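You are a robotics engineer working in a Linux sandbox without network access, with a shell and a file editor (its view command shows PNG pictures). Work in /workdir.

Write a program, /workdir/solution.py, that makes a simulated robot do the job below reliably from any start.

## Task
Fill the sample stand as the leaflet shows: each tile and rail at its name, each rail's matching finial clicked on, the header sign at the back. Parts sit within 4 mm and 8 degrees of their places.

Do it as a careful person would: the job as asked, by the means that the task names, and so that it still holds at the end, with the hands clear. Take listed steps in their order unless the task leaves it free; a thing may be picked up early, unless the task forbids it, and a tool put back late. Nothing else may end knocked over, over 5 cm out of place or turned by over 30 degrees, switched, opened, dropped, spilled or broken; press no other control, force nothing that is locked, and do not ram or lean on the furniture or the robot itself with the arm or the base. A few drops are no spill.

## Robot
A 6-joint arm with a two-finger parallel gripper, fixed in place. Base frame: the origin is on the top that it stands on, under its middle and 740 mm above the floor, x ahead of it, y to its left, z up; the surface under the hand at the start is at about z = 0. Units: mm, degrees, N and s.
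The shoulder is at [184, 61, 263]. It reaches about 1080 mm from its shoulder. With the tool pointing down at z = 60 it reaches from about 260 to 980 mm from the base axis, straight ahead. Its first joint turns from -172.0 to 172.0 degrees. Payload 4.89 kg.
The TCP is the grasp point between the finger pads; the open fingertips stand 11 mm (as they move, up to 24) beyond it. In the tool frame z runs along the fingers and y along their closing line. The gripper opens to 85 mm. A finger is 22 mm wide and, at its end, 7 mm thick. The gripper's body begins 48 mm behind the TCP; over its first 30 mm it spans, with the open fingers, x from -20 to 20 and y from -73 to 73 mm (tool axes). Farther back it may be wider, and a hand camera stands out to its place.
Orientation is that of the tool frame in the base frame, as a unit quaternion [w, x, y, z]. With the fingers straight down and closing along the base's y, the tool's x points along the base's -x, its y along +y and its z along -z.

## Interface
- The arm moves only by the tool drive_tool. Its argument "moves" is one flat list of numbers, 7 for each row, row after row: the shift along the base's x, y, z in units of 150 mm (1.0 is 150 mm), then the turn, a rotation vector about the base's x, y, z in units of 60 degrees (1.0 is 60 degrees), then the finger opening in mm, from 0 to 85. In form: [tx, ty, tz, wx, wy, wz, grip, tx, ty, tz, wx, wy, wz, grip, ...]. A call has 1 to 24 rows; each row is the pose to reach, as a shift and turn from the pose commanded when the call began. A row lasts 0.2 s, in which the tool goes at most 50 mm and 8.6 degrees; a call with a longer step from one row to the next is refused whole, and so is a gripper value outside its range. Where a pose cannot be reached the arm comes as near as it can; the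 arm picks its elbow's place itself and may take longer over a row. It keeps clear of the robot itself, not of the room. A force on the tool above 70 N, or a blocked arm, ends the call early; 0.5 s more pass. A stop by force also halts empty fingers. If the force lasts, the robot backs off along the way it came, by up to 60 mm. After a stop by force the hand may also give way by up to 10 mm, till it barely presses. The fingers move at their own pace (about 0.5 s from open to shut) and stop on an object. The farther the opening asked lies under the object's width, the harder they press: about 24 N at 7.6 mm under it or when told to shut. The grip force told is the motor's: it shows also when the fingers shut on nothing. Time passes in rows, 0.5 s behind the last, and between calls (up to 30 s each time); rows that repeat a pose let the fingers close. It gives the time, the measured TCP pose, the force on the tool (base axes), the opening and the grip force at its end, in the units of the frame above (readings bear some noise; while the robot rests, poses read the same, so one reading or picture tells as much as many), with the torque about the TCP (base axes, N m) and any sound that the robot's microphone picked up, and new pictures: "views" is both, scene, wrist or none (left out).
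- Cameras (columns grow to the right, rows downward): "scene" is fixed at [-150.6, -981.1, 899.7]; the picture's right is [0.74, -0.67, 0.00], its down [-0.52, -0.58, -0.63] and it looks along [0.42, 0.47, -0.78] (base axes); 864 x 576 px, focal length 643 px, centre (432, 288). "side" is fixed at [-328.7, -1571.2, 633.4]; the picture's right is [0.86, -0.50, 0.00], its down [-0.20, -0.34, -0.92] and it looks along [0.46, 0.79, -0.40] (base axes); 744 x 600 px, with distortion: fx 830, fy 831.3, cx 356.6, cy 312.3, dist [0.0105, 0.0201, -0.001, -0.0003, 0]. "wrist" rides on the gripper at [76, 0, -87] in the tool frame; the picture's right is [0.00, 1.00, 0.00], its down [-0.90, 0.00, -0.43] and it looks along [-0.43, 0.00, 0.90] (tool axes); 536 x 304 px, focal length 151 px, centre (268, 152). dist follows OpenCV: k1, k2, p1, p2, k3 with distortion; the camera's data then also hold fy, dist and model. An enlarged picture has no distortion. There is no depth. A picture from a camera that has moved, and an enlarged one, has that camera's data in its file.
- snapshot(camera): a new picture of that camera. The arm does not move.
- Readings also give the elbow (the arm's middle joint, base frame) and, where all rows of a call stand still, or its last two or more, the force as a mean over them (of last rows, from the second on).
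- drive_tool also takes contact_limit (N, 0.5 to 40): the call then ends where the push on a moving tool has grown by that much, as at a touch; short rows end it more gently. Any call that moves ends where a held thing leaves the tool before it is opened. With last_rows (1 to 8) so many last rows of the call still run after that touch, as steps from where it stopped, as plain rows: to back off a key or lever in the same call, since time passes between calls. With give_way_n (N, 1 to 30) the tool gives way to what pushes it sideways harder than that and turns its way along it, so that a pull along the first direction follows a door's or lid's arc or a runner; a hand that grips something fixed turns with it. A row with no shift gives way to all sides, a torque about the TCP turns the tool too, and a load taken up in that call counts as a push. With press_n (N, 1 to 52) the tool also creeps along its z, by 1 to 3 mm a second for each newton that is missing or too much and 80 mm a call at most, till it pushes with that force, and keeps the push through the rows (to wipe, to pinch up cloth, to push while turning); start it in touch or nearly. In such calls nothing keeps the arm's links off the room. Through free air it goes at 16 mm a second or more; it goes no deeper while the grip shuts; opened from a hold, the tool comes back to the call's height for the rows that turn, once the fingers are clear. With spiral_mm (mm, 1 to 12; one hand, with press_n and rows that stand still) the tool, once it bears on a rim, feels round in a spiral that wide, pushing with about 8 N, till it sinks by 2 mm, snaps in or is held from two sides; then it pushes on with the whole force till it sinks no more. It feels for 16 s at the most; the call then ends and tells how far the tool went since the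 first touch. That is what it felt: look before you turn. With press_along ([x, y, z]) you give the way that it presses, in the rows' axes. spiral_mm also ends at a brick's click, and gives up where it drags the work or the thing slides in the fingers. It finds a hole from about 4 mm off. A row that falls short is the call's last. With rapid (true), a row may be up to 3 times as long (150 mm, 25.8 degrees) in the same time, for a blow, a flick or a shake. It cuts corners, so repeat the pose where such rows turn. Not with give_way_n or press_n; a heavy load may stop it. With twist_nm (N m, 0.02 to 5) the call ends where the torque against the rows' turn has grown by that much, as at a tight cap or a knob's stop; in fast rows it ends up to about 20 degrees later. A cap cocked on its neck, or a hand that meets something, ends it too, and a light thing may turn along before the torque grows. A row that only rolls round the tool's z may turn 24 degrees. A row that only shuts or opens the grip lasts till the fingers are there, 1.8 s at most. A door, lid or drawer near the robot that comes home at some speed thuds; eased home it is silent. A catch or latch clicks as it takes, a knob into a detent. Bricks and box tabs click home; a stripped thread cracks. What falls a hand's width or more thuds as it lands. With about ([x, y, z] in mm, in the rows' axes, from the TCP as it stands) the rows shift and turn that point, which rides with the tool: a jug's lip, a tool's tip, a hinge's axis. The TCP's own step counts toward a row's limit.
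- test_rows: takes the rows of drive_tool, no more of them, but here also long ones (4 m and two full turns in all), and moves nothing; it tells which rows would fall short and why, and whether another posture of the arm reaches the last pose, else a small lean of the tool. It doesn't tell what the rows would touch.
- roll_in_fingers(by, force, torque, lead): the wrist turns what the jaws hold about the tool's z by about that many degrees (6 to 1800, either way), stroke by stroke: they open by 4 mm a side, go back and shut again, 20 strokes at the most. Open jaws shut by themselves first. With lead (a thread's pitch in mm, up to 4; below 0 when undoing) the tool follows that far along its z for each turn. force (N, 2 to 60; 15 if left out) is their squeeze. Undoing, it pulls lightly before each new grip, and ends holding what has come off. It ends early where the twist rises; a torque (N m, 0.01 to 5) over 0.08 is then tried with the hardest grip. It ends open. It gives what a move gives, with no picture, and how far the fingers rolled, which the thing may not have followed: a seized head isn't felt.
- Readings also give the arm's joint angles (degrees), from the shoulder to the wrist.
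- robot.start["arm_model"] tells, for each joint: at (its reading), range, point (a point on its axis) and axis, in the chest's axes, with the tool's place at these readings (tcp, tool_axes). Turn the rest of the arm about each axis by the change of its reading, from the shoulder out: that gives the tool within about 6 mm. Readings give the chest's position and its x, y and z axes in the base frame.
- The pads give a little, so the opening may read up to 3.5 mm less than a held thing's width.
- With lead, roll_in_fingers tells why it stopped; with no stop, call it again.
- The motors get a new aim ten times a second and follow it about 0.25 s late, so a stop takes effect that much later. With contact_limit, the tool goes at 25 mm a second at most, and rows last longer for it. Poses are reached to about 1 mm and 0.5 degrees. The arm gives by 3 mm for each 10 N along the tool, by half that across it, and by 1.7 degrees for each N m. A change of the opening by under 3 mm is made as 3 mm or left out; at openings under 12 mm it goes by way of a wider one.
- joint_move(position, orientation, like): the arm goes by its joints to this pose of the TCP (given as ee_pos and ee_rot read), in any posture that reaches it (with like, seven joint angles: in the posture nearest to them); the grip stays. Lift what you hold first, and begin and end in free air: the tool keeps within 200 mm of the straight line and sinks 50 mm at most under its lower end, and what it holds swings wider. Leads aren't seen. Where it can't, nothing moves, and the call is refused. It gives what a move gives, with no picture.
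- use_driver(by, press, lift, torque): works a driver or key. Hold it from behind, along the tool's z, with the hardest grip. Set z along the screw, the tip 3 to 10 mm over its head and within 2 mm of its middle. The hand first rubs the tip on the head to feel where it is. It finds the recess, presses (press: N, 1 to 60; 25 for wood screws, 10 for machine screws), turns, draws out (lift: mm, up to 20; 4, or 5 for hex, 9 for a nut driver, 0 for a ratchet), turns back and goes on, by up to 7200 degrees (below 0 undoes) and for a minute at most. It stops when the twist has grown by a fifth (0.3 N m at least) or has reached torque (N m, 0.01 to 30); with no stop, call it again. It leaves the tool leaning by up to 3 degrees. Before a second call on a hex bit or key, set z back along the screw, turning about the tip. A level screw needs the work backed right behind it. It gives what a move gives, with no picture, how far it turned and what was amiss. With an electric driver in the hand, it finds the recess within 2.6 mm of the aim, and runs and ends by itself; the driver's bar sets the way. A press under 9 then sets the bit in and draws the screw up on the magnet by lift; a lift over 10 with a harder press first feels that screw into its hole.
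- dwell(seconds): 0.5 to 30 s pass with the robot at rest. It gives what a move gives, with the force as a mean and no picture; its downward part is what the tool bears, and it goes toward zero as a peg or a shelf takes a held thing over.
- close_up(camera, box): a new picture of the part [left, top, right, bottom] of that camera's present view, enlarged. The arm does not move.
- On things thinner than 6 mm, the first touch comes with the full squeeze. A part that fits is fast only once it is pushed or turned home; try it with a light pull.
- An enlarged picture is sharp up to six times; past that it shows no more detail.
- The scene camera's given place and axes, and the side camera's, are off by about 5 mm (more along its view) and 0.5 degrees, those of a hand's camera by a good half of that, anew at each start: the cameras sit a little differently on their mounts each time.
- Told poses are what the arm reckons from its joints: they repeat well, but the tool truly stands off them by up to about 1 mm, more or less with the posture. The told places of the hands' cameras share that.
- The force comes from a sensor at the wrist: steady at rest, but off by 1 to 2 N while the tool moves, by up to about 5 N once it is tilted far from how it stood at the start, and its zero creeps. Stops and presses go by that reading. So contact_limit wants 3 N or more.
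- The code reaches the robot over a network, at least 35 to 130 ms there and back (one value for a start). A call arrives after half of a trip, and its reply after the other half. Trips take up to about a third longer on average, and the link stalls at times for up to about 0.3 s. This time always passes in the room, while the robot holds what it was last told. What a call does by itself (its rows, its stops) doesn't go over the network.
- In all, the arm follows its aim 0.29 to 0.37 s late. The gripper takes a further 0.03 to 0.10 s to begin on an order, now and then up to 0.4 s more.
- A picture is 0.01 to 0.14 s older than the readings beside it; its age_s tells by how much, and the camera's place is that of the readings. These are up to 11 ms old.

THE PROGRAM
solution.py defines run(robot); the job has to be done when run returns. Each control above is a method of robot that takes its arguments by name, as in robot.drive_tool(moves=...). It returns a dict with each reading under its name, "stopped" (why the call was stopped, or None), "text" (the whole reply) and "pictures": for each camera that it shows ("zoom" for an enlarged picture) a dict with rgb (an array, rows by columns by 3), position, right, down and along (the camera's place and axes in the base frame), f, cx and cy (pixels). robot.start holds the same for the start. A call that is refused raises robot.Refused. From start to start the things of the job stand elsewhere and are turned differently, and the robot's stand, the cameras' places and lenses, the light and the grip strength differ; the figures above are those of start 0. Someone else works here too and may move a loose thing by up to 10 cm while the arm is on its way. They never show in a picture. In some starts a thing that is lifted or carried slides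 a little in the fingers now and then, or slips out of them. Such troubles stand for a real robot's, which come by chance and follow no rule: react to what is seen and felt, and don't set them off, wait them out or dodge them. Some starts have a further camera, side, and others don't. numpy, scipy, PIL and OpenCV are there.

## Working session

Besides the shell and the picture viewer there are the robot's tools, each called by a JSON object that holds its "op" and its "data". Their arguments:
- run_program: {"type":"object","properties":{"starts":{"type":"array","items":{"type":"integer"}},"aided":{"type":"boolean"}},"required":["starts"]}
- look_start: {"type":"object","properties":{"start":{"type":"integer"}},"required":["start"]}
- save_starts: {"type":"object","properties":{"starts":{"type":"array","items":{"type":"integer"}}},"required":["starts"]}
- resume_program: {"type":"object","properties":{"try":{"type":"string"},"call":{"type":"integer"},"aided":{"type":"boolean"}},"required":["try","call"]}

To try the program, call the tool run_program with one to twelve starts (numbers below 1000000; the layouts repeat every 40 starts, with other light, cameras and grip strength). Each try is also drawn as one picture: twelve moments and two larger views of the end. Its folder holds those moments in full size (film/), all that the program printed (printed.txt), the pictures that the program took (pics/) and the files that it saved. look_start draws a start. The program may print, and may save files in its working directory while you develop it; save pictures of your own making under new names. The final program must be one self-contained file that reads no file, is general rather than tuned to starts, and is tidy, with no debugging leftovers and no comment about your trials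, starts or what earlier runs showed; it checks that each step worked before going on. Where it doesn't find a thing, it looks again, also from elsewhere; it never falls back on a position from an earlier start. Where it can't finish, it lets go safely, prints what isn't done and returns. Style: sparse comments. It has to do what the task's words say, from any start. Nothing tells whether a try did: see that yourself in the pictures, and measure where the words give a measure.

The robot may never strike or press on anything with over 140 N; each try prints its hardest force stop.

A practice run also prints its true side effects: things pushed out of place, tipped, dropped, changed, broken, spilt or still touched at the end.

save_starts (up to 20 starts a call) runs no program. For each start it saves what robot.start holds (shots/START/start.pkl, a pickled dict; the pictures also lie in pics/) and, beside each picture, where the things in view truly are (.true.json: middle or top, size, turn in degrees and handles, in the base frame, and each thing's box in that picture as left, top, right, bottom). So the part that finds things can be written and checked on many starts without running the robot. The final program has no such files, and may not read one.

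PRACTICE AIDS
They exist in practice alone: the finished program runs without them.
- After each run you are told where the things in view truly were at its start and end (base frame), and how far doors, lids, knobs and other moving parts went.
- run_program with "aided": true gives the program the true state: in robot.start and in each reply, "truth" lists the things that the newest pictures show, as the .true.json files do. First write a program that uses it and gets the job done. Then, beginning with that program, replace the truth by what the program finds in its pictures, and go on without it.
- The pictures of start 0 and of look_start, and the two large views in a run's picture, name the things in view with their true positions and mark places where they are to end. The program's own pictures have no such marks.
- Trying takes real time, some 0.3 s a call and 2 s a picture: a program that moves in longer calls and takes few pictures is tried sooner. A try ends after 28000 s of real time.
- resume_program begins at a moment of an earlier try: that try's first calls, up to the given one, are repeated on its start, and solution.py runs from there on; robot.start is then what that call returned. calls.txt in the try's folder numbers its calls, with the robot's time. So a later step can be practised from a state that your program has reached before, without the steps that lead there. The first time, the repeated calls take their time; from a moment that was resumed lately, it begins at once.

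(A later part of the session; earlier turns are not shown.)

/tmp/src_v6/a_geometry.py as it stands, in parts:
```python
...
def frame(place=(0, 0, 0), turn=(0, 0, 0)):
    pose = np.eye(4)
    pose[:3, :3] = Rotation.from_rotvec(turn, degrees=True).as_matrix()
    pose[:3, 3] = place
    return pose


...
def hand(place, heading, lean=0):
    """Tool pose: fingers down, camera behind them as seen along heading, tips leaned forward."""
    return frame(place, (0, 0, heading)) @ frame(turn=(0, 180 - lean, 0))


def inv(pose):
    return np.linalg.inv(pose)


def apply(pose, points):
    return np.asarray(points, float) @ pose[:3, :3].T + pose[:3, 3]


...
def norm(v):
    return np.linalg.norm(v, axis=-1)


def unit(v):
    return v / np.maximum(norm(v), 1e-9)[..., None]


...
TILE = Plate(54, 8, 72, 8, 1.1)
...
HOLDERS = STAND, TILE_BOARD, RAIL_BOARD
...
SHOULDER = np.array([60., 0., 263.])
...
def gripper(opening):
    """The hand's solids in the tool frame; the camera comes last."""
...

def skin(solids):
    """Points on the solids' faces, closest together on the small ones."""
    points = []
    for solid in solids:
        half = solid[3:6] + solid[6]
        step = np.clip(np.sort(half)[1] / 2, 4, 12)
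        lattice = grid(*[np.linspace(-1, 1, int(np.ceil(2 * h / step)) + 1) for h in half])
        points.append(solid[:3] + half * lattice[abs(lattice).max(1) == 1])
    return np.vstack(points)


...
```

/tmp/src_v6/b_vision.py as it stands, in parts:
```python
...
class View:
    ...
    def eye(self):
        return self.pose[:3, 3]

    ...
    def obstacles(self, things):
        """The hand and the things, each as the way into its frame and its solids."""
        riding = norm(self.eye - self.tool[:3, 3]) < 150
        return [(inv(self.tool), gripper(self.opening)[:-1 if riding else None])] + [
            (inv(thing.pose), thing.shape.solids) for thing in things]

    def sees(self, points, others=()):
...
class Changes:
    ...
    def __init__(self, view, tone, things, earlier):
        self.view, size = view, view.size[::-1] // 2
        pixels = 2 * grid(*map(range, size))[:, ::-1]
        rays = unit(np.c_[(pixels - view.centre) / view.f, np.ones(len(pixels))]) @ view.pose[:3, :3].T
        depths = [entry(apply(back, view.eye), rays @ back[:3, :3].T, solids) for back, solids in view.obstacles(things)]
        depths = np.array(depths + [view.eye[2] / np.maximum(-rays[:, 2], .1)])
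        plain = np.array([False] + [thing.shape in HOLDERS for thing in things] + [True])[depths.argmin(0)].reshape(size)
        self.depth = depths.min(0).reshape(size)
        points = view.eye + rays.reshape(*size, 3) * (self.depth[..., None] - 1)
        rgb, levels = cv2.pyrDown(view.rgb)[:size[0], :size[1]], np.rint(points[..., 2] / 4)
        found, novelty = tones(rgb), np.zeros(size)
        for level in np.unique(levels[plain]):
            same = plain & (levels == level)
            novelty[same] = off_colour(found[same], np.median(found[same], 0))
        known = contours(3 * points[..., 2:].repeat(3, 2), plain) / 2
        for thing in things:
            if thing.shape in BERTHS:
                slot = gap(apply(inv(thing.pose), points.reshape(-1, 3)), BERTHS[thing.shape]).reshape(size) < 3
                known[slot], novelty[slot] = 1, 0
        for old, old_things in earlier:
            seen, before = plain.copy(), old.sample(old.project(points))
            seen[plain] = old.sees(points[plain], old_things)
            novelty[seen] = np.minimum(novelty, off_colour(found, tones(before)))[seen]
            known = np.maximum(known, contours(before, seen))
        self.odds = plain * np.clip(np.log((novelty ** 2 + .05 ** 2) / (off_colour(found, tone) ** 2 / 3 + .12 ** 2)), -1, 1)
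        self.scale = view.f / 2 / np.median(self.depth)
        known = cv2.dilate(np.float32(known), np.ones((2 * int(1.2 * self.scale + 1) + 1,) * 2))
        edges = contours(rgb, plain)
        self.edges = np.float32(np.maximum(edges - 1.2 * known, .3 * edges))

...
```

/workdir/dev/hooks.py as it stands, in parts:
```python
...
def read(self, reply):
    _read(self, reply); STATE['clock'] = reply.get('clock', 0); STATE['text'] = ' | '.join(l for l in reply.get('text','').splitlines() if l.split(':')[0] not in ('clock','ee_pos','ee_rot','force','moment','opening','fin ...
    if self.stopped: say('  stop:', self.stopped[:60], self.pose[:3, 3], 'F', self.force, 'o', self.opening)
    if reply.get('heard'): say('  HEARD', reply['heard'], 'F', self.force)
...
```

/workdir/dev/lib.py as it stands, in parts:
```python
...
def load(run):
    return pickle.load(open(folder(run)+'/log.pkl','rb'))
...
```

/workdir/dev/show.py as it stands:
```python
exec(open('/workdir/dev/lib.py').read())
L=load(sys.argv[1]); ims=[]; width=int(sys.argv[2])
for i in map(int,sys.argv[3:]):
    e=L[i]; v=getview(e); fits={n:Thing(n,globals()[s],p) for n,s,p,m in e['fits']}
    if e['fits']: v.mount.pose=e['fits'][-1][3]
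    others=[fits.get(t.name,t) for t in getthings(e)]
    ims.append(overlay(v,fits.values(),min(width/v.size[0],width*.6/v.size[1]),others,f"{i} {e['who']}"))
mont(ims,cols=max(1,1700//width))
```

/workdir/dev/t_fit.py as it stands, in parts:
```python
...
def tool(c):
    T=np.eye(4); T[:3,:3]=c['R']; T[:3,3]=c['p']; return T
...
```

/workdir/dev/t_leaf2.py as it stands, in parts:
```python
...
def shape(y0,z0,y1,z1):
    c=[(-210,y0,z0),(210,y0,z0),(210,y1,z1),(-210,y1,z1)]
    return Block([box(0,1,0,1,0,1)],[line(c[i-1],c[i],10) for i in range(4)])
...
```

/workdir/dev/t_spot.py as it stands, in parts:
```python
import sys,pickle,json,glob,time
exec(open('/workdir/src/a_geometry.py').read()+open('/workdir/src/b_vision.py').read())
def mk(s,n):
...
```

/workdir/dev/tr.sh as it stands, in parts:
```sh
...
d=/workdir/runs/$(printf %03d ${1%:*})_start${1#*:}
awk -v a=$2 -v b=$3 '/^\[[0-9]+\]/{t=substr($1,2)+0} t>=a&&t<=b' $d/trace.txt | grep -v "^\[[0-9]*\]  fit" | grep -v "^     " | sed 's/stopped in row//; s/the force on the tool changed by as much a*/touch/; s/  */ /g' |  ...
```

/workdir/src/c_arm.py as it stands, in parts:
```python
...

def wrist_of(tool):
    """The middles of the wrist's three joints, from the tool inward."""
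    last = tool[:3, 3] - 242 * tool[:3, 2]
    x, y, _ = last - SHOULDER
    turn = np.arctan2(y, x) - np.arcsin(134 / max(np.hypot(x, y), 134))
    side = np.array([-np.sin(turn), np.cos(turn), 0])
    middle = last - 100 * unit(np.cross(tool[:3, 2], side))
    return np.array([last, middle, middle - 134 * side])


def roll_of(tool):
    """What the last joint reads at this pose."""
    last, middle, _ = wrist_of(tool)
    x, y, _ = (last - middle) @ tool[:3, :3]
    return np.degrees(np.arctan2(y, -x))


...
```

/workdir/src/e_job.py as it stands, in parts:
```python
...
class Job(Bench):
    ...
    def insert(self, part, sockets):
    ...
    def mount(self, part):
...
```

```bash
cd /workdir; python3 dev/show.py 26:81 850 5 21 && cp /tmp/o.png /tmp/o1.png;  python3 dev/show.py 26:84 850 5 15 && cp /tmp/o.png /tmp/o2.png; python3 -c "
import cv2,numpy as np
a,b=cv2.imread('/tmp/o1.png'),cv2.imread('/tmp/o2.png')
w=max(a.shape[1],b.shape[1])
f=lambda i:np.pad(i,((0,0),(0,w-i.shape[1]),(0,0)))
cv2.imwrite('/tmp/o.png',np.vstack([f(a),f(b)]))"; head -16 runs/026_start84/trace.txt | cut -c1-220
```

```text
[23] located stand True [ 490.73 -320.85    0.  ] yaw -177.6 up [ 0. -0.] 1.00
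[23]  fit scene_view stand v[5] 0.99 d[-0.16 -0.18  7.92] [ 0.06 -0.76  0.02]
[31] located tile board True [ 800.22 -322.98    0.  ] yaw 179.6 up [0. 0.] 1.00
[31] located rail board True [ 231.71 -316.87    0.  ] yaw -179.5 up [ 0. -0.] 1.00
[31] located leaflet True [ 197.97 -463.38    0.  ] yaw -176.2 up [ 0. -0.] 1.00
[54]  fit calibrate stand v[11] 0.63 d[-4.33 -0.48 -2.3 ] [-0.07 -0.15  0.56]
[60]  fit calibrate stand v[12] 0.69 d[-4.12  2.7   0.13] [ 0.35  0.29 -0.03]
[69]  fit calibrate stand v[13] 0.64 d[-0.42 -1.6  -0.09] [-0.57  0.01 -0.03]
[83]  fit calibrate stand v[14] 0.98 d[-17.35   3.03   0.25] [0.41 0.21 0.02]
[83]  fit calibrate stand v[11, 12, 13, 14] 0.98 d[ 0.98 -2.16 -0.09] [0.05 0.08 0.12] mount [-0.51  2.58 -0.94] [-0.02  0.26  0.01]
[83]  fit scene_view stand v[15] 0.70 d[ 5.65 -0.98 -0.44] [ 0.02  0.39 -0.35]
[83] calibrated True [ 516.01 -321.09   -0.09] yaw -177.0 up [-0.08  0.05] 1.00 white [-0.03  0.05  0.15]
[93]  fit review tile board v[16] 0.39 d[-0.94 -2.33 -0.03] [0.01 0.   0.63]
[97] located tile board True [ 825.33 -320.65    0.  ] yaw -179.7 up [ 0. -0.] 1.00
[113]  fit review tile board v[20] 0.90 d[ 0.44  0.12 -0.13] [ 0.01 -0.03  0.05]
[113]  fit take_stock sign v[20] 0.74 d[ 0.12 -0.42 -0.1 ] [-0.65  0.11  0.17]
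```

View /tmp/o.png

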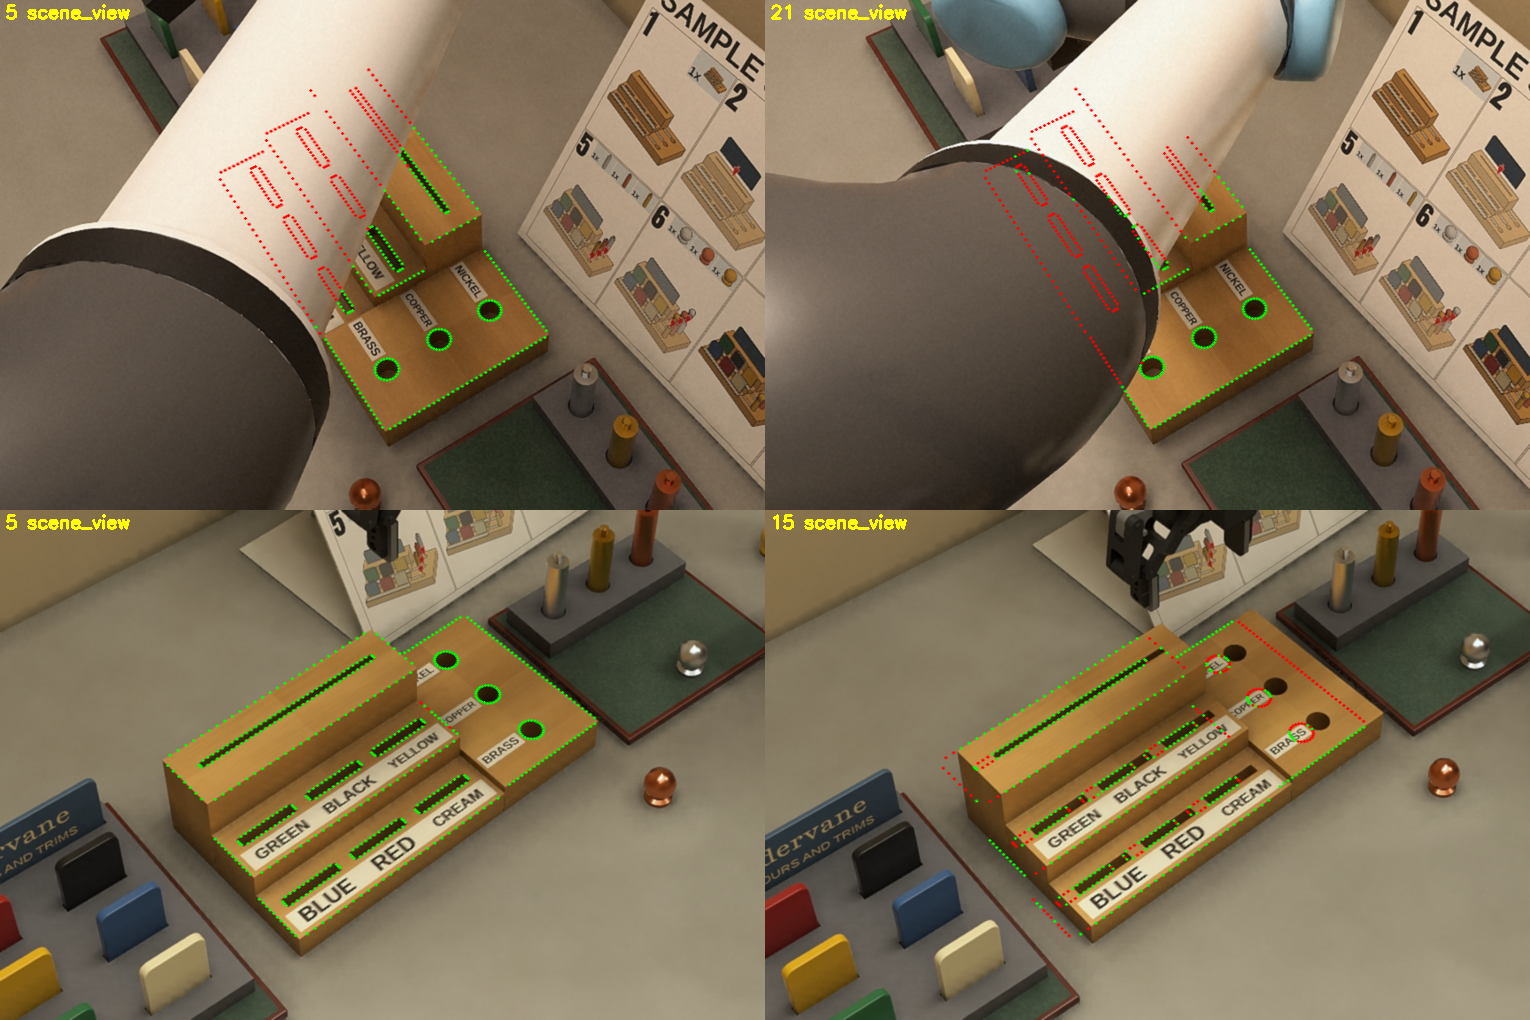

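```bash
cd /workdir; sed -n 160,262p runs/026_start81/trace.txt | grep -v "scene_view" | sed 's/stopped in row//; s/the force on the tool changed by as much a*/touch/; s/  */ /g' | cut -c1-190; python3 dev/show.py 26:81 850 63 65 67 81
```

```text
[575] sunk to -0.4
[577] fit sits yellow tile v[61] 0.84 d[ 0.05 -0.01 0.55] [-0.37 0.09 0.14]
[577] sits yellow tile stand True [ 0.05 -0.01 0. ] yaw 0.1 up [0.09 0.37] 1.00 TRUE [505.0, -304.0, 70.0] yaw -180.0 tilt 0
[577] plan black tile to stand width (8, 22) tcp in part [ 0. -0. 75.18] [-0. 0. -1.] lean [-0.11 0.14 0. ] roll -37 room 25.0
[583] fit fetch black tile v[62] 0.76 d[-1.36 -1.17 0.26] [-0.11 -0.04 0.01]
[588] fetched black tile o 8.1
[596] fit sight stand v[63] 0.89 d[-0.27 -0.03 0.14] [-0.01 0.03 0.02]
[596] fit sight black tile v[63] 0.86 d[-3. -0.12 -3.19] [0.09 1.53 0.31]
[596] sight black tile True over seat [-2.97 0.51 39.85] yaw 0.1 up [ 1.74 -0.11] 1.00 lean [-0.19 0.05 0. ] roll -43
[599] stop: 9: touch [ 574.5 -305.3 124.1] F [1.4 0. 0.7] o 8.1
[600] stop: 3: touch [ 574.9 -305.2 123.7] F [ 1.3 -0.1 -0.2] o 8.1
[617] FEEL [ 576.1 -303.5 121.2] [ 1.58 -0.13 6.4 ] the tool went since the first touch: [1.1, 1.8, -2.2]
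[617] sunk to 8.6
[617] fit sight stand v[65] 0.81 d[ 0.02 -0.04 0. ] [0.01 0.02 0.03]
[617] fit sight black tile v[65] 0.92 d[-2.5 -0.12 2.2 ] [-0.01 0.46 0.07]
[617] sight black tile True over seat [-3.95 -0.94 10.76] yaw 0.5 up [ 0.28 -0.39] 1.00 lean [-0.58 1.83 0. ] roll -43
[624] fit sight stand v[67] 0.83 d[-0.06 -0.2 -0.14] [ 0.01 -0.01 -0.01]
[624] fit sight black tile v[67] 0.85 d[ 0.41 -0.14 -0.17] [-0.04 0.1 0.2 ]
[624] sight black tile True over seat [ 0.47 -0.26 42.71] yaw -0.2 up [ 0.06 -0.1 ] 1.00 lean [-0.16 2.04 0. ] roll -43
[627] stop: 11: touch [ 573.7 -305.2 121.2] F [0.7 0.6 0.6] o 8.1
[628] stop: 3: touch [ 574.1 -305.3 120.9] F [1. 0.2 0.5] o 8.1
[646] FEEL [ 575. -305.2 119.8] [2.33 0.06 6.51] the tool went since the first touch: [1.0, -0.2, -1.4]
[646] sunk to 9.3
[646] fit sight stand v[69] 0.85 d[-0.12 0.35 0.11] [0.01 0.03 0.03]
[646] fit sight black tile v[69] 0.90 d[-0.41 -0.07 2.46] [-0.14 -0.56 0.05]
[646] sight black tile True over seat [-1.82 -0.31 11.62] yaw -0.7 up [-0.88 0.43] 1.00 lean [ 0.14 2.52 -0. ] roll -42
[652] fit sight stand v[71] 0.81 d[-0.09 -0.19 -0.04] [-0. -0. -0.01]
[652] fit sight black tile v[71] 0.84 d[ 3.56 -0.08 -0.57] [ 0.02 -2.54 0.17]
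[652] sight black tile True over seat [ 4.37 0.29 42.63] yaw -0.0 up [-2.97 0.14] 1.00 lean [-0.19 1.74 0. ] roll -43
[655] stop: 10: touch [ 572.3 -304.9 120.9] F [ 1.1 0.4 -0.2] o 8.1
[656] stop: 3: touch [ 572.8 -305.4 120.1] F [ 1.2 -0.4 -0.8] o 8.1
[674] FEEL [ 573.4 -305.1 118.6] [2.34 0.26 6.5 ] the tool went since the first touch: [0.9, -0.3, -1.6]
[674] sunk to 10.0
[674] fit sight stand v[73] 0.88 d[ 0.07 -0.06 -0.08] [0.01 0. 0.02]
[674] fit sight black tile v[73] 0.78 d[-1. -0.17 2.88] [-0.46 -0.1 -0.18]
[674] sight black tile True over seat [-2.35 0.24 12.97] yaw 0.4 up [0.12 0.3 ] 1.00 lean [-0.46 -1.15 0. ] roll -44
[680] fit sight stand v[75] 0.85 d[0.1 0.18 0.02] [-0.01 0.01 -0.03]
[680] fit sight black tile v[75] 0.79 d[2.75 0.15 2. ] [ 0.09 -2.05 -0.28]
[680] sight black tile True over seat [ 3.01 -0.33 44.83] yaw -0.3 up [-2.27 -0.24] 1.00 lean [-0.77 -0.95 0. ] roll -43
[683] stop: 9: touch [ 571.4 -304. 119.4] F [ 1.6 -0.1 0.4] o 8.1
[684] stop: 3: touch [ 571.9 -304.2 118.6] F [ 1.5 -0.2 -0.1] o 8.1
[701] FEEL [ 574.2 -304.9 117.1] [ 2.21 -0.07 6.72] the tool went since the first touch: [2.2, -0.9, -1.4]
[701] sunk to 13.5
[701] fit sight stand v[77] 0.84 d[-0.08 -0.34 0.02] [-0.01 0.01 -0.03]
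[701] fit sight black tile v[77] 0.83 d[-0.68 -0.02 -0.45] [-0.08 -0.09 -0.02]
[701] sight black tile True over seat [-3.48 0.36 13.07] yaw -1.3 up [-0.06 0.32] 1.00 lean [-0.39 -3.09 0. ] roll -43
[709] fit sight stand v[79] 0.86 d[0.09 0.32 0.14] [-0.02 0.02 0.02]
[709] fit sight black tile v[79] 0.73 d[ 1.47 0.03 -3.3 ] [ 0.08 -0.26 -0.05]
[709] fit sight black tile v[79] 0.85 d[ 6.81 0.36 -6.03] [ 0.32 -5.87 -0.33]
[709] fit sight black tile v[79] 0.77 d[6.35 0.36 0.7 ] [ 0.32 -5.63 -0.24]
[709] fit sight black tile v[79] 0.80 d[5.18 0.36 7.27] [ 0.3 -4.48 -0.19]
[709] fit sight black tile v[79] 0.77 d[7.01 0.27 7.65] [ 0.28 -5.49 0.15]
[709] sight black tile True over seat [ 6.38 -0.08 37.7 ] yaw -0.3 up [-5.93 -0.44] 0.99 lean [-0.75 -3.23 0. ] roll -44
[716] fit sight stand v[81] 0.85 d[-0.23 -0.16 -0.03] [ 0. 0.01 -0. ]
[716] fit sight black tile v[81] 0.78 d[-0.12 -0.02 -0.1 ] [0.06 0.26 0.1 ]
[716] sight black tile True over seat [-0.91 0.31 42.93] yaw -0.1 up [ 0.43 -0.29] 1.00 lean [-0.41 -9.2 0. ] roll -46
[719] stop: 11: touch [ 570.3 -304.4 119. ] F [ 1.7 -0.3 0.4] o 8.1
[720] stop: 3: touch [ 570.4 -304.9 118.7] F [1.4 0.2 0.2] o 8.1
[720] sunk to 8.6
[720] fit sight stand v[83] 0.85 d[ 0.31 0.03 -0.07] [ 0.01 -0. 0. ]
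[720] fit sight black tile v[83] 0.90 d[-0.75 -0.11 -0.33] [-0.21 0.11 -0.35]
[720] sight black tile True over seat [-1.47 -0.07 8.32] yaw -0.6 up [0.09 0.41] 1.00 lean [-0.14 -8.83 0. ] roll -46
[727] fit sight stand v[85] 0.87 d[ 0.02 -0.07 -0.08] [ 0.01 0.01 -0.02]
[727] fit sight black tile v[85] 0.76 d[1.96 0.29 0.67] [ 0.25 -1.08 0.03]
[727] sight black tile True over seat [ 2.05 0.75 43.54] yaw -0.0 up [-1.23 -0.29] 1.00 lean [-0.44 -8.7 0. ] roll -46
[731] stop: 11: touch [ 569.9 -304.7 119. ] F [1.2 0.1 0.3] o 8.1
[732] stop: 3: touch [ 569.9 -305.2 118.6] F [1.4 0.3 0.3] o 8.1
[732] sunk to 9.0
[732] fit sight stand v[87] 0.86 d[-0.06 0.1 0.08] [0. 0.01 0.01]
[732] fit sight black tile v[87] 0.84 d[-0.87 -0.01 -0.31] [-0.03 0.15 -0.2 ]
[732] sight black tile True over seat [-1.3 0.59 8.65] yaw -0.3 up [0.25 0.09] 1.00 lean [-0.21 -9.87 0. ] roll -47
[739] fit sight stand v[89] 0.86 d[-0.06 -0.11 -0.24] [ 0.02 0.01 -0.03]
[739] fit sight black tile v[89] 0.84 d[1.06 0.05 0.47] [ 0.1 -0.31 0.14]
[739] sight black tile True over seat [ 0.97 -0.32 43.55] yaw -0.1 up [-0.13 0. ] 1.00 lean [-0.2 -9.8 0. ] roll -47
[743] stop: 11: touch [ 570.2 -304.9 118.5] F [1.2 0.3 0.6] o 8.1
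[744] stop: 3: touch [ 570.5 -304.9 118.3] F [2. 0. 0.5] o 8.1
[744] sunk to 9.0
[744] fit sight stand v[91] 0.86 d[-0.23 0.2 0.25] [-0.01 0.01 0.04]
[744] fit sight black tile v[91] 0.86 d[-0.8 -0. -0.34] [-0.11 0.12 -0.19]
[744] sight black tile True over seat [-1.16 0.24 8.43] yaw -0.3 up [-0.12 0.14] 1.00 lean [-0.21 -9.76 0. ] roll -47
[751] fit sight stand v[93] 0.83 d[ 0.36 -0.08 0.08] [-0.01 0.01 -0.01]
[751] fit sight black tile v[93] 0.88 d[1.34 0. 0.53] [ 0.1 -0.6 0.19]
[751] sight black tile True over seat [ 1.01 -0.61 44.3 ] yaw 0.4 up [-0.39 -0.22] 1.00 lean [ -0.25 -10.02 0. ] roll -47
[754] stop: 11: touch [ 569.8 -305.1 118. ] F [ 1.2 -0.2 0. ] o 8.1
[756] stop: 3: touch [ 569.7 -305.2 117.9] F [ 1.6 -0.3 0.5] o 8.1
[756] sunk to 8.5
[756] fit sight stand v[95] 0.85 d[-0.1 -0.11 -0.21] [ 0.02 -0.01 -0.02]
```

View /tmp/o.png

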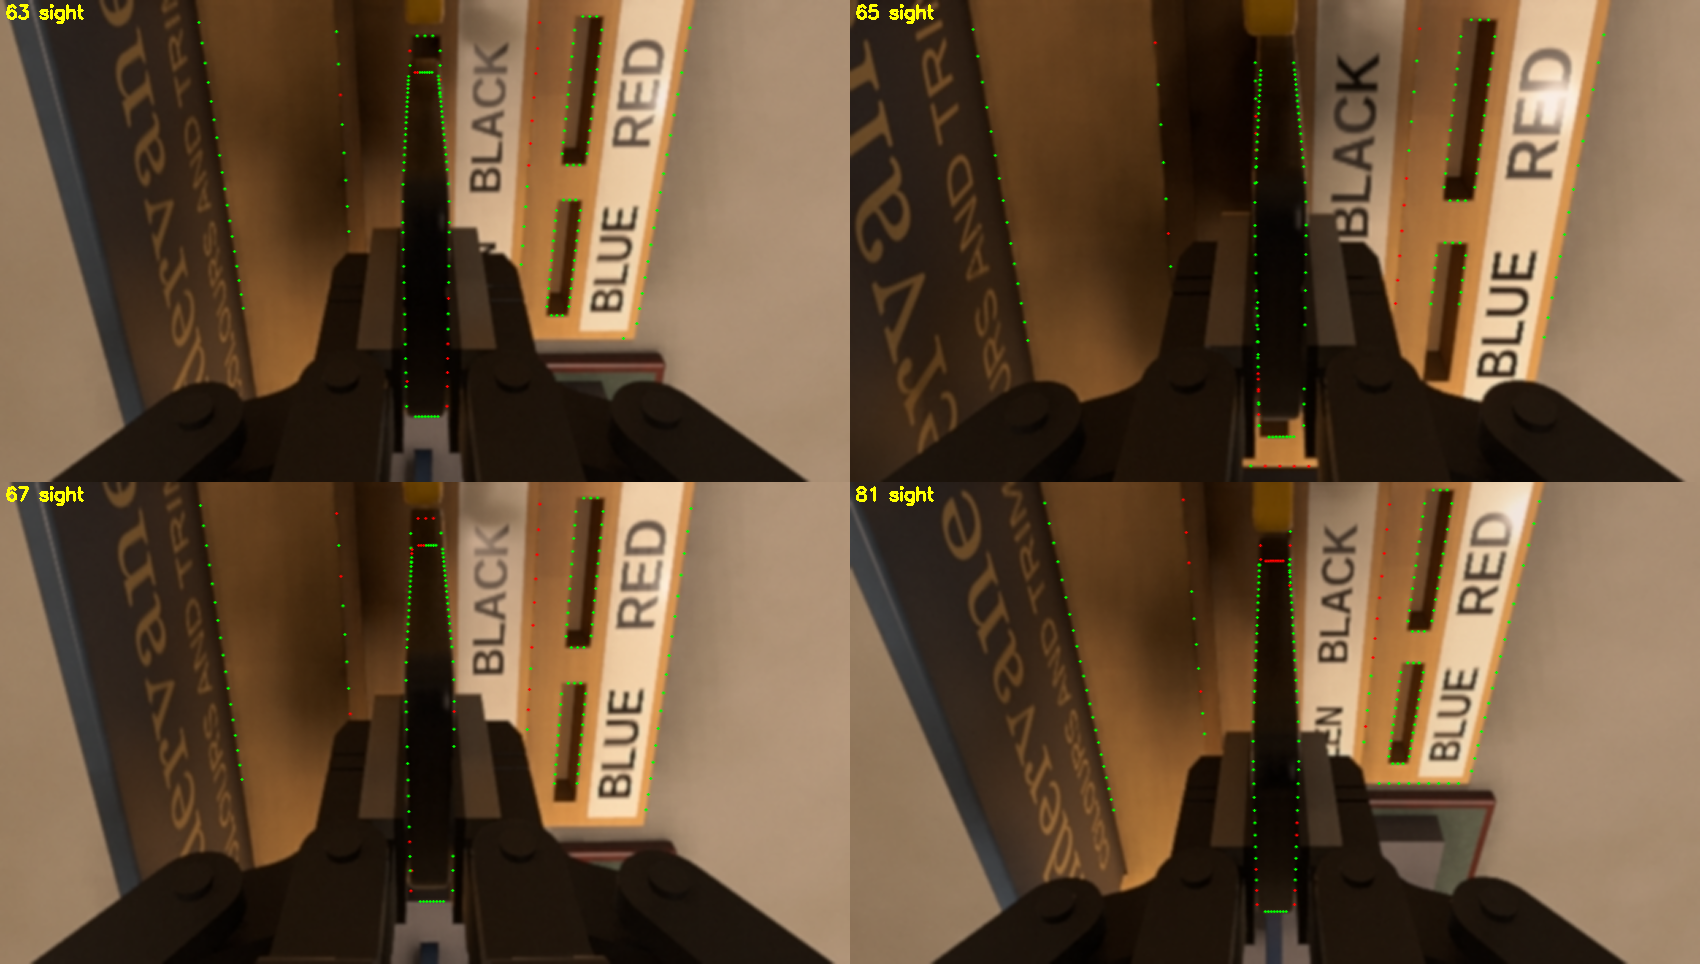

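```bash
cd /workdir; cat > /tmp/q.py <<'E'
exec(open('/workdir/dev/lib.py').read())
for run,name,idx in (('26:81','black tile',range(62,97)),('26:84','black tile',range(100,140))):
    L=load(run)
    for i in idx:
        e=L[i]
        f=[p for n,s,p,m in e['fits'] if n==name]
        t=[t for t in e['truth'] or [] if all(w in t['name'] for w in name.split())]
        if f and t: print(i,e['who'],'est',apply(f[0],TILE.middle),np.degrees(f[0][:2,2]),'true',t[0]['centre'],t[0]['tilt'],t[0]['yaw'],'tool',e['tool'][:3,3])
E
python3 /tmp/q.py; python3 dev/raw.py 2>&1 | head -3; cat dev/raw.py
```

```text
62 fetch est [ 779.67 -365.76   46.76] [ 0.18 -0.01] true [777.0, -365.0, 47.0] 0 180.0 tool [ 778.8 -366.4  125.7]
63 sight est [ 577.26 -305.17  110.02] [-1.68  0.27] true [573.0, -304.0, 113.0] 0 180.0 tool [ 575.1 -305.2  152.4]
65 sight est [ 579.07 -303.53   80.96] [-0.25  0.57] true [571.0, -303.0, 83.0] 7 -180.0 tool [ 576.1 -303.5  121.2]
67 sight est [ 574.88 -304.1   112.77] [-0.02  0.3 ] true [567.0, -304.0, 116.0] 7 179.0 tool [ 572.6 -304.3  153.2]
69 sight est [ 577.81 -304.78   81.82] [ 0.89 -0.23] true [569.0, -304.0, 83.0] 10 179.0 tool [ 575.  -305.2  119.8]
71 sight est [ 573.05 -304.93  112.74] [2.99 0.06] true [566.0, -305.0, 114.0] 10 179.0 tool [ 571.9 -305.3  151.3]
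73 sight est [ 577.75 -304.98   83.05] [-0.11 -0.09] true [568.0, -305.0, 83.0] 11 -180.0 tool [ 573.4 -305.1  118.6]
75 sight est [ 573.78 -304.19  114.91] [2.28 0.44] true [566.0, -303.0, 113.0] 11 179.0 tool [ 571.1 -303.9  148.5]
77 sight est [ 578.96 -305.02   83.19] [ 0.07 -0.13] true [570.0, -304.0, 82.0] 12 179.0 tool [ 574.2 -304.9  117.1]
79 sight est [ 574.47 -304.16  110.7 ] [0.3  0.38] true [567.0, -303.0, 113.0] 12 180.0 tool [ 571.  -303.9  147.9]
81 sight est [ 576.17 -304.66  113.18] [-0.45  0.47] true [569.0, -304.0, 118.0] 6 180.0 tool [ 570.3 -304.4  153. ]
83 sight est [ 576.64 -304.86   78.5 ] [-0.11 -0.23] true [569.0, -304.0, 84.0] 7 180.0 tool [ 570.4 -304.9  118.7]
85 sight est [ 573.89 -305.06  113.64] [1.2  0.48] true [568.0, -304.0, 118.0] 8 -180.0 tool [ 569.1 -304.7  153.2]
87 sight est [ 576.39 -305.33   78.86] [-0.29  0.11] true [569.0, -304.0, 84.0] 7 -180.0 tool [ 569.9 -305.2  118.6]
89 sight est [ 574.38 -304.13  113.51] [0.09 0.22] true [568.0, -303.0, 118.0] 7 -180.0 tool [ 568.8 -304.   152.8]
91 sight est [ 576.74 -305.08   78.66] [0.07 0.07] true [569.0, -304.0, 83.0] 8 -180.0 tool [ 570.5 -304.9  118.3]
93 sight est [ 574.32 -303.83  114.62] [0.32 0.42] true [568.0, -303.0, 119.0] 7 -179.0 tool [ 568.8 -303.6  153.7]
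95 sight est [ 576.01 -305.24   78.59] [ 0.01 -0.01] true [569.0, -304.0, 83.0] 8 -180.0 tool [ 569.7 -305.2  117.9]
104 fetch est [ 779.6  -365.58   47.89] [0.28 0.09] true [777.0, -365.0, 47.0] 0 -180.0 tool [ 778.  -366.7  127.1]
105 sight est [ 572.32 -322.61  113.16] [-0.18  0.31] true [568.0, -322.0, 112.0] 0 -177.0 tool [ 571.1 -322.6  152. ]
107 sight est [ 572.73 -322.89   83.89] [ 0.65 -0.41] true [566.0, -322.0, 84.0] 6 -178.0 tool [ 571.3 -323.4  122.8]
109 sight est [ 571.47 -323.19  112.49] [-1.5  -0.02] true [564.0, -323.0, 112.0] 5 -177.0 tool [ 569.  -323.4  151.3]
111 sight est [ 572.23 -322.37   77.44] [1.94 0.38] true [566.0, -322.0, 82.0] 11 -178.0 tool [ 573.2 -322.3  120. ]
113 sight est [ 571.98 -321.96  115.2 ] [ 0.35 -0.09] true [566.0, -322.0, 117.0] 9 -177.0 tool [ 571.4 -322.2  154.9]
115 sight est [ 575.88 -320.12   79.74] [0.52 2.13] true [568.0, -320.0, 82.0] 12 -178.0 tool [ 574.5 -319.2  118.6]
117 sight est [ 569.73 -322.27  113.01] [ 1.19 -0.24] true [563.0, -322.0, 114.0] 11 -177.0 tool [ 569.3 -322.7  151.6]
119 sight est [ 575.56 -320.14   82.76] [-0.31  0.65] true [567.0, -320.0, 82.0] 13 -177.0 tool [ 573.3 -320.1  117.9]
121 sight est [ 569.46 -321.38  109.24] [0.83 0.16] true [563.0, -321.0, 112.0] 13 -177.0 tool [ 569.3 -321.7  148.5]
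123 sight est [ 571.91 -322.09   78.28] [ 0.28 -0.29] true [565.0, -322.0, 82.0] 13 -177.0 tool [ 570.8 -322.6  117.9]
125 sight est [ 569.99 -321.56  111.97] [0.94 0.17] true [565.0, -321.0, 117.0] 13 -177.0 tool [ 570.1 -321.6  152.6]
127 sight est [ 572.08 -321.66   76.91] [ 0.12 -0.14] true [566.0, -322.0, 82.0] 13 -176.0 tool [ 571.1 -322.   117.8]
129 sight est [ 570.38 -321.6   113.04] [-0.56  0.14] true [565.0, -321.0, 118.0] 12 -177.0 tool [ 569.3 -321.7  153.8]
131 sight est [ 572.87 -321.74   76.3 ] [-0.08  0.02] true [566.0, -322.0, 82.0] 13 -177.0 tool [ 571.6 -322.   117.5]
133 sight est [ 570.76 -322.17  113.1 ] [0.23 0.2 ] true [565.0, -322.0, 118.0] 13 -176.0 tool [ 570.  -322.3  153.9]
135 sight est [ 572.22 -321.98   76.32] [-0.06 -0.11] true [566.0, -322.0, 82.0] 13 -177.0 tool [ 570.7 -322.3  117.5]
137 sight est [ 569.26 -322.14  111.57] [1.84 0.18] true [565.0, -322.0, 115.0] 11 -177.0 tool [ 569.3 -322.3  153.7]
139 sight est [ 572.42 -321.56   77.73] [ 0.08 -0.09] true [566.0, -322.0, 82.0] 11 -177.0 tool [ 570.3 -322.   120.7]
Traceback (most recent call last):
  File "/workdir/dev/raw.py", line 2, in <module>
    L=load(sys.argv[1]); w=int(sys.argv[2])
exec(open('/workdir/dev/lib.py').read())
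L=load(sys.argv[1]); w=int(sys.argv[2])
ims=[]
for i in map(int,sys.argv[3:]):
    im=cv2.imdecode(L[i]['jpg'],1); im=cv2.resize(im,None,fx=w/im.shape[1],fy=w/im.shape[1],interpolation=cv2.INTER_CUBIC); cv2.putText(im,f"{i} {L[i]['who']}",(5,18),0,.6,(255,255,0),2); ims.append(im)
mont(ims,cols=max(1,1700//w))
```

```bash
cd /workdir; python3 - <<'E'
import glob,re,collections
C=collections.Counter()
for f in sorted(glob.glob('runs/01[2-9]_*/trace.txt')+glob.glob('runs/02*/trace.txt')):
    if '026_start81' in f or '026_start84' in f: continue
    part=None; feel=False
    for l in open(f):
        m=re.search(r'\] sight \w+ (\w+) ',l)
        if m: part=m[1]
        if 'FEEL' in l: feel=True
        m=re.search(r'sunk to (-?[\d.]+)$',l)
        if m:
            C[part,feel,float(m[1])<5]+=1
            if part=='tile' and (feel or float(m[1])>=5): print(f[5:18],l.strip(),feel)
            feel=False
for k in sorted(C): print(k,C[k])
E
grep -h "fit scene_view tile board\|fit scene_view rail board" runs/02*/trace.txt runs/01[5-9]*/trace.txt | cut -c1-120 | head -30
```

```text
014_start66/t [382] sunk to 9.7 True
014_start66/t [410] sunk to 9.0 True
014_start66/t [420] sunk to 8.9 False
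014_start66/t [429] sunk to 9.2 False
014_start66/t [439] sunk to 9.4 False
014_start66/t [462] sunk to 1.3 True
014_start74/t [282] sunk to 5.6 False
014_start79/t [644] sunk to 21.9 False
014_start79/t [651] sunk to 23.4 False
019_start55/t [217] sunk to 6.8 False
020_start50/t [200] sunk to 5.1 False
020_start56/t [196] sunk to -0.4 True
021_start70/t [197] sunk to 1.1 True
021_start96/t [265] sunk to -0.2 True
026_start85/t [463] sunk to 6.9 False
026_start86/t [592] sunk to 0.7 True
026_start87/t [558] sunk to 0.4 True
('finial', False, False) 2
('finial', False, True) 155
('rail', False, False) 8
('rail', False, True) 156
('rail', True, False) 2
('sign', False, True) 1
('tile', False, False) 9
('tile', False, True) 313
('tile', True, False) 2
('tile', True, True) 6
[391]  fit scene_view tile board v[42] 0.54 d[0.31 0.03 0.31] [-0.   -0.    0.01]
```

```bash
cd /workdir; for a in "014_start66 370 465" "019_start55 205 225" "020_start50 190 205" "020_start56 170 198" "021_start70 170 198" "021_start96 240 267" "026_start85 450 470" "026_start86 565 594" "026_start87 530 560"; do set -- $a; echo "== $1"; awk -v a=$2 -v b=$3 '/^\[[0-9]+\]/{t=substr($1,2)+0} t>=a&&t<=b' runs/$1/trace.txt | grep -v "fit sight stand\|^     \|fit scene_view\|plan " | sed 's/stopped in row//; s/the force on the tool changed by as much a*/touch/; s/  */ /g' | cut -c1-125 | head -14; done
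```

```text
== 014_start66
[382] FEEL [ 644.8 -263.9 96.7] [-1. 1.81 7.71] the tool went since the first touch: [-0.8, -1.5, -1.7]
[382] sunk to 9.7
[388] fit sight blue tile v[53, 54] 0.82 d[-1.14 -0.21 0.1 ] [-0.24 0.67 0.11]
[388] sight blue tile True over seat [-1.25 -0.01 38.13] yaw 0.1 up [0.55 0.1 ] 1.00 lean [-2.34 29.69 0. ] roll 149
[391] stop: 10: touch [ 645.3 -262.1 97.1] F [-0.8 1.1 1.6] o 8.0
[392] stop: 3: touch [ 645.3 -262.1 97.1] F [-0.9 1.2 1.9] o 8.0
[410] FEEL [ 645.4 -261.4 95.7] [-1.41 1.62 7.85] the tool went since the first touch: [-0.1, 0.8, -1.6]
[410] sunk to 9.0
[415] fit sight blue tile v[55, 56] 0.84 d[-1.05 0.28 -0.34] [0.17 0.61 0.15]
[415] sight blue tile True over seat [-0.85 0.98 37.95] yaw 0.0 up [ 0.48 -0.45] 1.00 lean [-2.53 30.32 0. ] roll 150
[418] stop: 10: touch [ 645.1 -262.3 95.8] F [-0.4 0.4 2.2] o 8.0
[420] stop: 3: touch [ 645.2 -262.4 95.8] F [-1.1 0.2 2.3] o 8.0
[420] sunk to 8.9
[425] fit sight blue tile v[57, 58] 0.81 d[-0.75 -0.08 0.27] [-0.07 0.4 0.05]
== 019_start55
[213] fit sight yellow tile v[31, 32] 0.89 d[-0.15 0.1 -0.01] [-0.16 0.13 0.04]
[213] sight yellow tile True over seat [-0.15 0.15 43.49] yaw -0.1 up [ 0.24 -0.03] 1.00 lean [ 0.04 -0.01 0. ] roll -47
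[216] stop: 11: touch [ 503.3 -308.9 115.6] F [-0.1 0. 0.9] o 7.9
[217] stop: 3: touch [ 503.4 -309.1 115.6] F [ 0. -0.6 0.9] o 7.9
[217] sunk to 6.8
[217] fit sight yellow tile v[33, 34] 0.78 d[ 0.41 -0.22 4.9 ] [-0.28 -0.17 -0.29]
[217] sight yellow tile True over seat [-0.17 -0.13 11.64] yaw -0.3 up [0.03 0.17] 1.00 lean [-0.23 -0.11 0. ] roll -47
[223] fit sight yellow tile v[35, 36] 0.56 d[ 0.06 -0.09 0.84] [-0.23 -0.08 0.13]
[223] fit sight yellow tile v[35, 36] 0.91 d[ -0.08 -0.14 -11.45] [-0.04 -0.07 0.33]
[223] fit sight yellow tile v[35, 36] 0.91 d[-0.09 -0.09 -4.47] [-0.03 -0.08 0.35]
[223] fit sight yellow tile v[35, 36] 0.90 d[-0.11 -0.05 2.52] [-0.02 -0.08 0.35]
[223] fit sight yellow tile v[35, 36] 0.67 d[ 0.62 0.4 -6.95] [ 0.27 -0.68 -0.05]
[223] sight yellow tile True over seat [-0.07 0.24 31.52] yaw 0.5 up [ 0.04 -0.34] 1.00 lean [-0.61 -0.12 0. ] roll -48
== 020_start50
[196] fit sight green tile v[31, 32] 0.82 d[-0.79 -0.24 0.81] [-0.08 0.76 -0.45]
[196] sight green tile True over seat [-0.65 -0.14 43.96] yaw -0.6 up [0.78 0.35] 1.00 lean [15.02 0.13 -0. ] roll 14
[199] stop: 12: touch [ 310.8 -361.9 112.7] F [0.3 0.2 1.6] o 8.1
[200] stop: 3: touch [ 310.8 -362. 112.7] F [0.3 1. 1.4] o 8.1
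[200] sunk to 5.1
[200] fit sight green tile v[33, 34] 0.80 d[-0.78 -0. -4.69] [-0.13 0.42 -0.09]
[200] sight green tile True over seat [-0.97 0.16 0.55] yaw 0.1 up [0.75 0.16] 1.00 lean [14.38 0.21 -0. ] roll 13
[203] fit sits green tile v[35] 0.89 d[-0.05 -0.1 -0.07] [-0.49 0.25 0.24]
[203] sits green tile stand True [-0.05 -0.1 0. ] yaw 0.2 up [0.25 0.49] 1.00 TRUE [311.0, -358.0, 70.0] yaw -89.0 tilt 0
== 020_start56
[173] fit sight black tile v[27, 28] 0.70 d[-0.28 -0.14 0.37] [-0.14 0.64 -0.31]
[173] fit sight black tile v[27, 28] 0.73 d[-0.29 -0.21 -0.12] [-0.19 1.37 -0.39]
[173] fit sight black tile v[27, 28] 0.73 d[-0.08 -0.45 5.62] [-0.49 3.06 -0.17]
[173] fit sight black tile v[27, 28] 0.63 d[-5.86 1.38 3.19] [0.8 7.68 1.09]
[173] fit sight black tile v[27, 28] 0.67 d[-0.56 0.68 -5.93] [ 0.49 -0.2 0.03]
[173] sight black tile True over seat [-0.59 0.01 43.37] yaw -0.1 up [0.39 0.07] 1.00 lean [-0.17 -0.03 0. ] roll 14
[176] stop: 10: touch [ 303.9 -425. 122.2] F [ 0.2 0. -0.8] o 8.1
[178] stop: 3: touch [ 303.8 -425. 123. ] F [ 0.3 -0.5 -0.6] o 8.1
[196] FEEL [ 304.8 -424.8 107.9] [-0.22 0.36 6.27] the tool went since the first touch: [0.8, 0.2, -0.4]
[196] sunk to -0.4
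== 021_start70
[175] fit sight black tile v[27, 28] 0.77 d[ 0.9 -0.25 0.72] [ 0.09 -1.05 0.2 ]
[175] sight black tile True over seat [ 1.05 -0.5 43.67] yaw 0.3 up [-1.17 -0.25] 1.00 lean [ 0.01 0.12 -0. ] roll -46
[178] stop: 9: touch [ 571.7 -310. 124.5] F [ 0.1 -0.3 -0.3] o 8.1
[179] stop: 3: touch [ 571.6 -310.2 123.4] F [ 0.2 0.4 -0.4] o 8.1
[197] FEEL [ 570.5 -310.5 109.3] [-0.6 0.09 7.08] the tool went since the first touch: [-1.4, -0.3, -0.2]
[197] sunk to 1.1
== 021_start96
[242] fit sight cream tile v[45, 46] 0.81 d[-0.94 -0.03 0.55] [-0.16 0.09 0.12]
[242] sight cream tile True over seat [-0.27 0.02 43.44] yaw -0.2 up [-0.24 0.21] 1.00 lean [-0.17 -0.01 0. ] roll 6
[246] stop: 9: touch [ 248.9 -495.9 99.3] F [-0.6 0.8 -0.5] o 7.9
[247] stop: 3: touch [ 248.7 -495.9 99.8] F [-0.7 0.3 -0.6] o 7.9
[265] FEEL [ 249.4 -495.4 84.5] [-1.26 -0.06 6.68] the tool went since the first touch: [0.4, 0.8, -0.2]
[265] sunk to -0.2
== 026_start85
[459] fit sight red tile v[60, 61] 0.81 d[-0.48 -0.22 0.52] [-0.11 -0.36 -0.34]
[459] sight red tile True over seat [-0.3 0.95 43.29] yaw -0.2 up [-0.6 -0.23] 1.00 lean [-0.05 -0.15 0. ] roll 4
[462] stop: 11: touch [ 262.9 -430.9 91.6] F [0.1 0.4 0.4] o 8.0
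[463] stop: 3: touch [ 263. -431.7 91.3] F [0.2 0.7 0.4] o 8.0
[463] sunk to 6.9
[463] fit sight red tile v[62, 63] 0.85 d[ 0.22 -0.05 -6.73] [ 0.02 0.3 -0.24]
[463] sight red tile True over seat [0.43 0.09 0.44] yaw -0.2 up [0.42 0.06] 1.00 lean [ 0.57 -0.06 0. ] roll 4
[466] fit sits red tile v[64] 0.91 d[-0.14 0.05 0.56] [-0.25 0.83 0.13]
[466] sits red tile stand True [-0.14 0.05 0. ] yaw 0.1 up [0.83 0.25] 1.00 TRUE [262.0, -431.0, 46.0] yaw -85.0 tilt 0
== 026_start86
[575] fit sight red tile v[61, 62] 0.80 d[0.66 0.26 1.83] [ 0.1 -0.85 0.22]
[575] sight red tile True over seat [ 0.4 0.91 45.35] yaw -0.1 up [-0.74 -0.37] 1.00 lean [-0.09 -0. 0. ] roll -39
[578] stop: 9: touch [ 575.1 -249.4 98.9] F [ 0.3 0.8 -1.1] o 8.0
[579] stop: 3: touch [ 574.6 -249.6 98.4] F [ 0.5 0.2 -1. ] o 8.0
[592] stop: 2: it sank and bears again, or is held from t [ 573.3 -249.2 84.2] F [1.07 1.03 6.06] o 8.0
[592] FEEL [ 573.3 -249.2 84.2] [1.07 1.03 6.06] the tool went since the first touch: [-1.6, 0.5, 0.0] | 
[592] sunk to 0.7
== 026_start87
[534] fit fetch green tile v[62] 0.76 d[ 0.15 0.85 -0.03] [0.27 0. 0.2 ]
[539] fetched green tile o 8.0
[547] fit sight green tile v[63, 64] 0.82 d[ 0.63 -0.33 -0.14] [-0.3 -0.2 0.06]
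[547] sight green tile True over seat [ 0.91 -0.43 42.94] yaw -0.2 up [-0.39 0.21] 1.00 lean [-0.07 0.07 0. ] roll -43
[550] stop: 9: touch [ 644.7 -313.6 124.4] F [-0.3 -0.6 -1.8] o 8.0
[551] stop: 3: touch [ 644.6 -313.6 124.1] F [-0.5 -0.3 -1.2] o 8.0
[558] stop: 2: it sank and bears again, or is held from t [ 641.8 -314.3 109.5] F [-0.93 -0.06 5.72] o 8.0
[558] FEEL [ 641.8 -314.3 109.5] [-0.93 -0.06 5.72] the tool went since the first touch: [-2.4, -0.5, 0.5] | stopped in ro
[558] sunk to 0.4
```

```bash
cd /workdir; cp -r src /tmp/src_v7; python3 - <<'E'
import re
a=open('src/a_geometry.py').read(); b=open('src/b_vision.py').read(); c=open('src/c_arm.py').read()
w=c[c.index('def wrist_of(tool):'):c.index('def roll_of(tool):')]
c=c.replace(w,'')
a=a.replace('def skin(solids):',w+'''def links(tool):
    """The arm's solids, as a chain of balls from the shoulder to the hand."""
    last, middle, inner = wrist_of(tool)
    side, span = unit(middle - inner), norm(inner - SHOULDER)
    bend = np.degrees(np.arccos(min((425 ** 2 - 392 ** 2 + span ** 2) / (850 * span), 1)))
    elbow = SHOULDER + apply(frame(turn=-bend * side), 425 * unit(inner - SHOULDER))
    chain = np.c_[[SHOULDER + 138 * side, elbow + 138 * side, elbow, inner, middle, last], [60, 60, 58, 42, 45, 45]]
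    return np.insert(np.vstack([np.linspace(a, b, 12) for a, b in zip(chain, chain[1:])]), [3] * 3, 0, 1)


def skin(solids):''')
b=b.replace('''        """The hand and the things, each as the way into its frame and its solids."""
        riding = norm(self.eye - self.tool[:3, 3]) < 150
        return [(inv(self.tool), gripper(self.opening)[:-1 if riding else None])] + [
            (inv(thing.pose), thing.shape.solids) for thing in things]
''','''        """The things and then the robot's own parts, each as the way into its frame and its solids."""
        found, solids = [(inv(thing.pose), thing.shape.solids) for thing in things], gripper(self.opening)
        if self.mount.name == 'wrist':
            return found + [(inv(self.tool), solids[:-1])]
        return found + [(inv(self.tool), solids), (np.eye(4), links(self.tool))]
''')
b=b.replace('''        plain = np.array([False] + [thing.shape in HOLDERS for thing in things] + [True])[depths.argmin(0)].reshape(size)
''','''        plain = np.array([thing.shape in HOLDERS for thing in things] + [False, True])[depths.argmin(0)].reshape(size)
''')
open('src/a_geometry.py','w').write(a); open('src/b_vision.py','w').write(b); open('src/c_arm.py','w').write(c)
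E
python3 dev/show.py 26:81 560 5 21 28 64 107 264 2>&1 | tail -3; python3 - <<'E'
exec(open('/workdir/dev/lib.py').read())
print(links(hand((384.9,-350.3,311.9),0))[[11,23,35,47,59]])
E
```

```text
[[ 179.06   70.46  687.89    0.      0.      0.     60.  ]
 [  55.62    8.76  687.89    0.      0.      0.     58.  ]
 [ 220.33 -320.76  553.9     0.      0.      0.     42.  ]
 [ 340.19 -260.85  553.9     0.      0.      0.     45.  ]
 [ 384.9  -350.3   553.9     0.      0.      0.     45.  ]]
```

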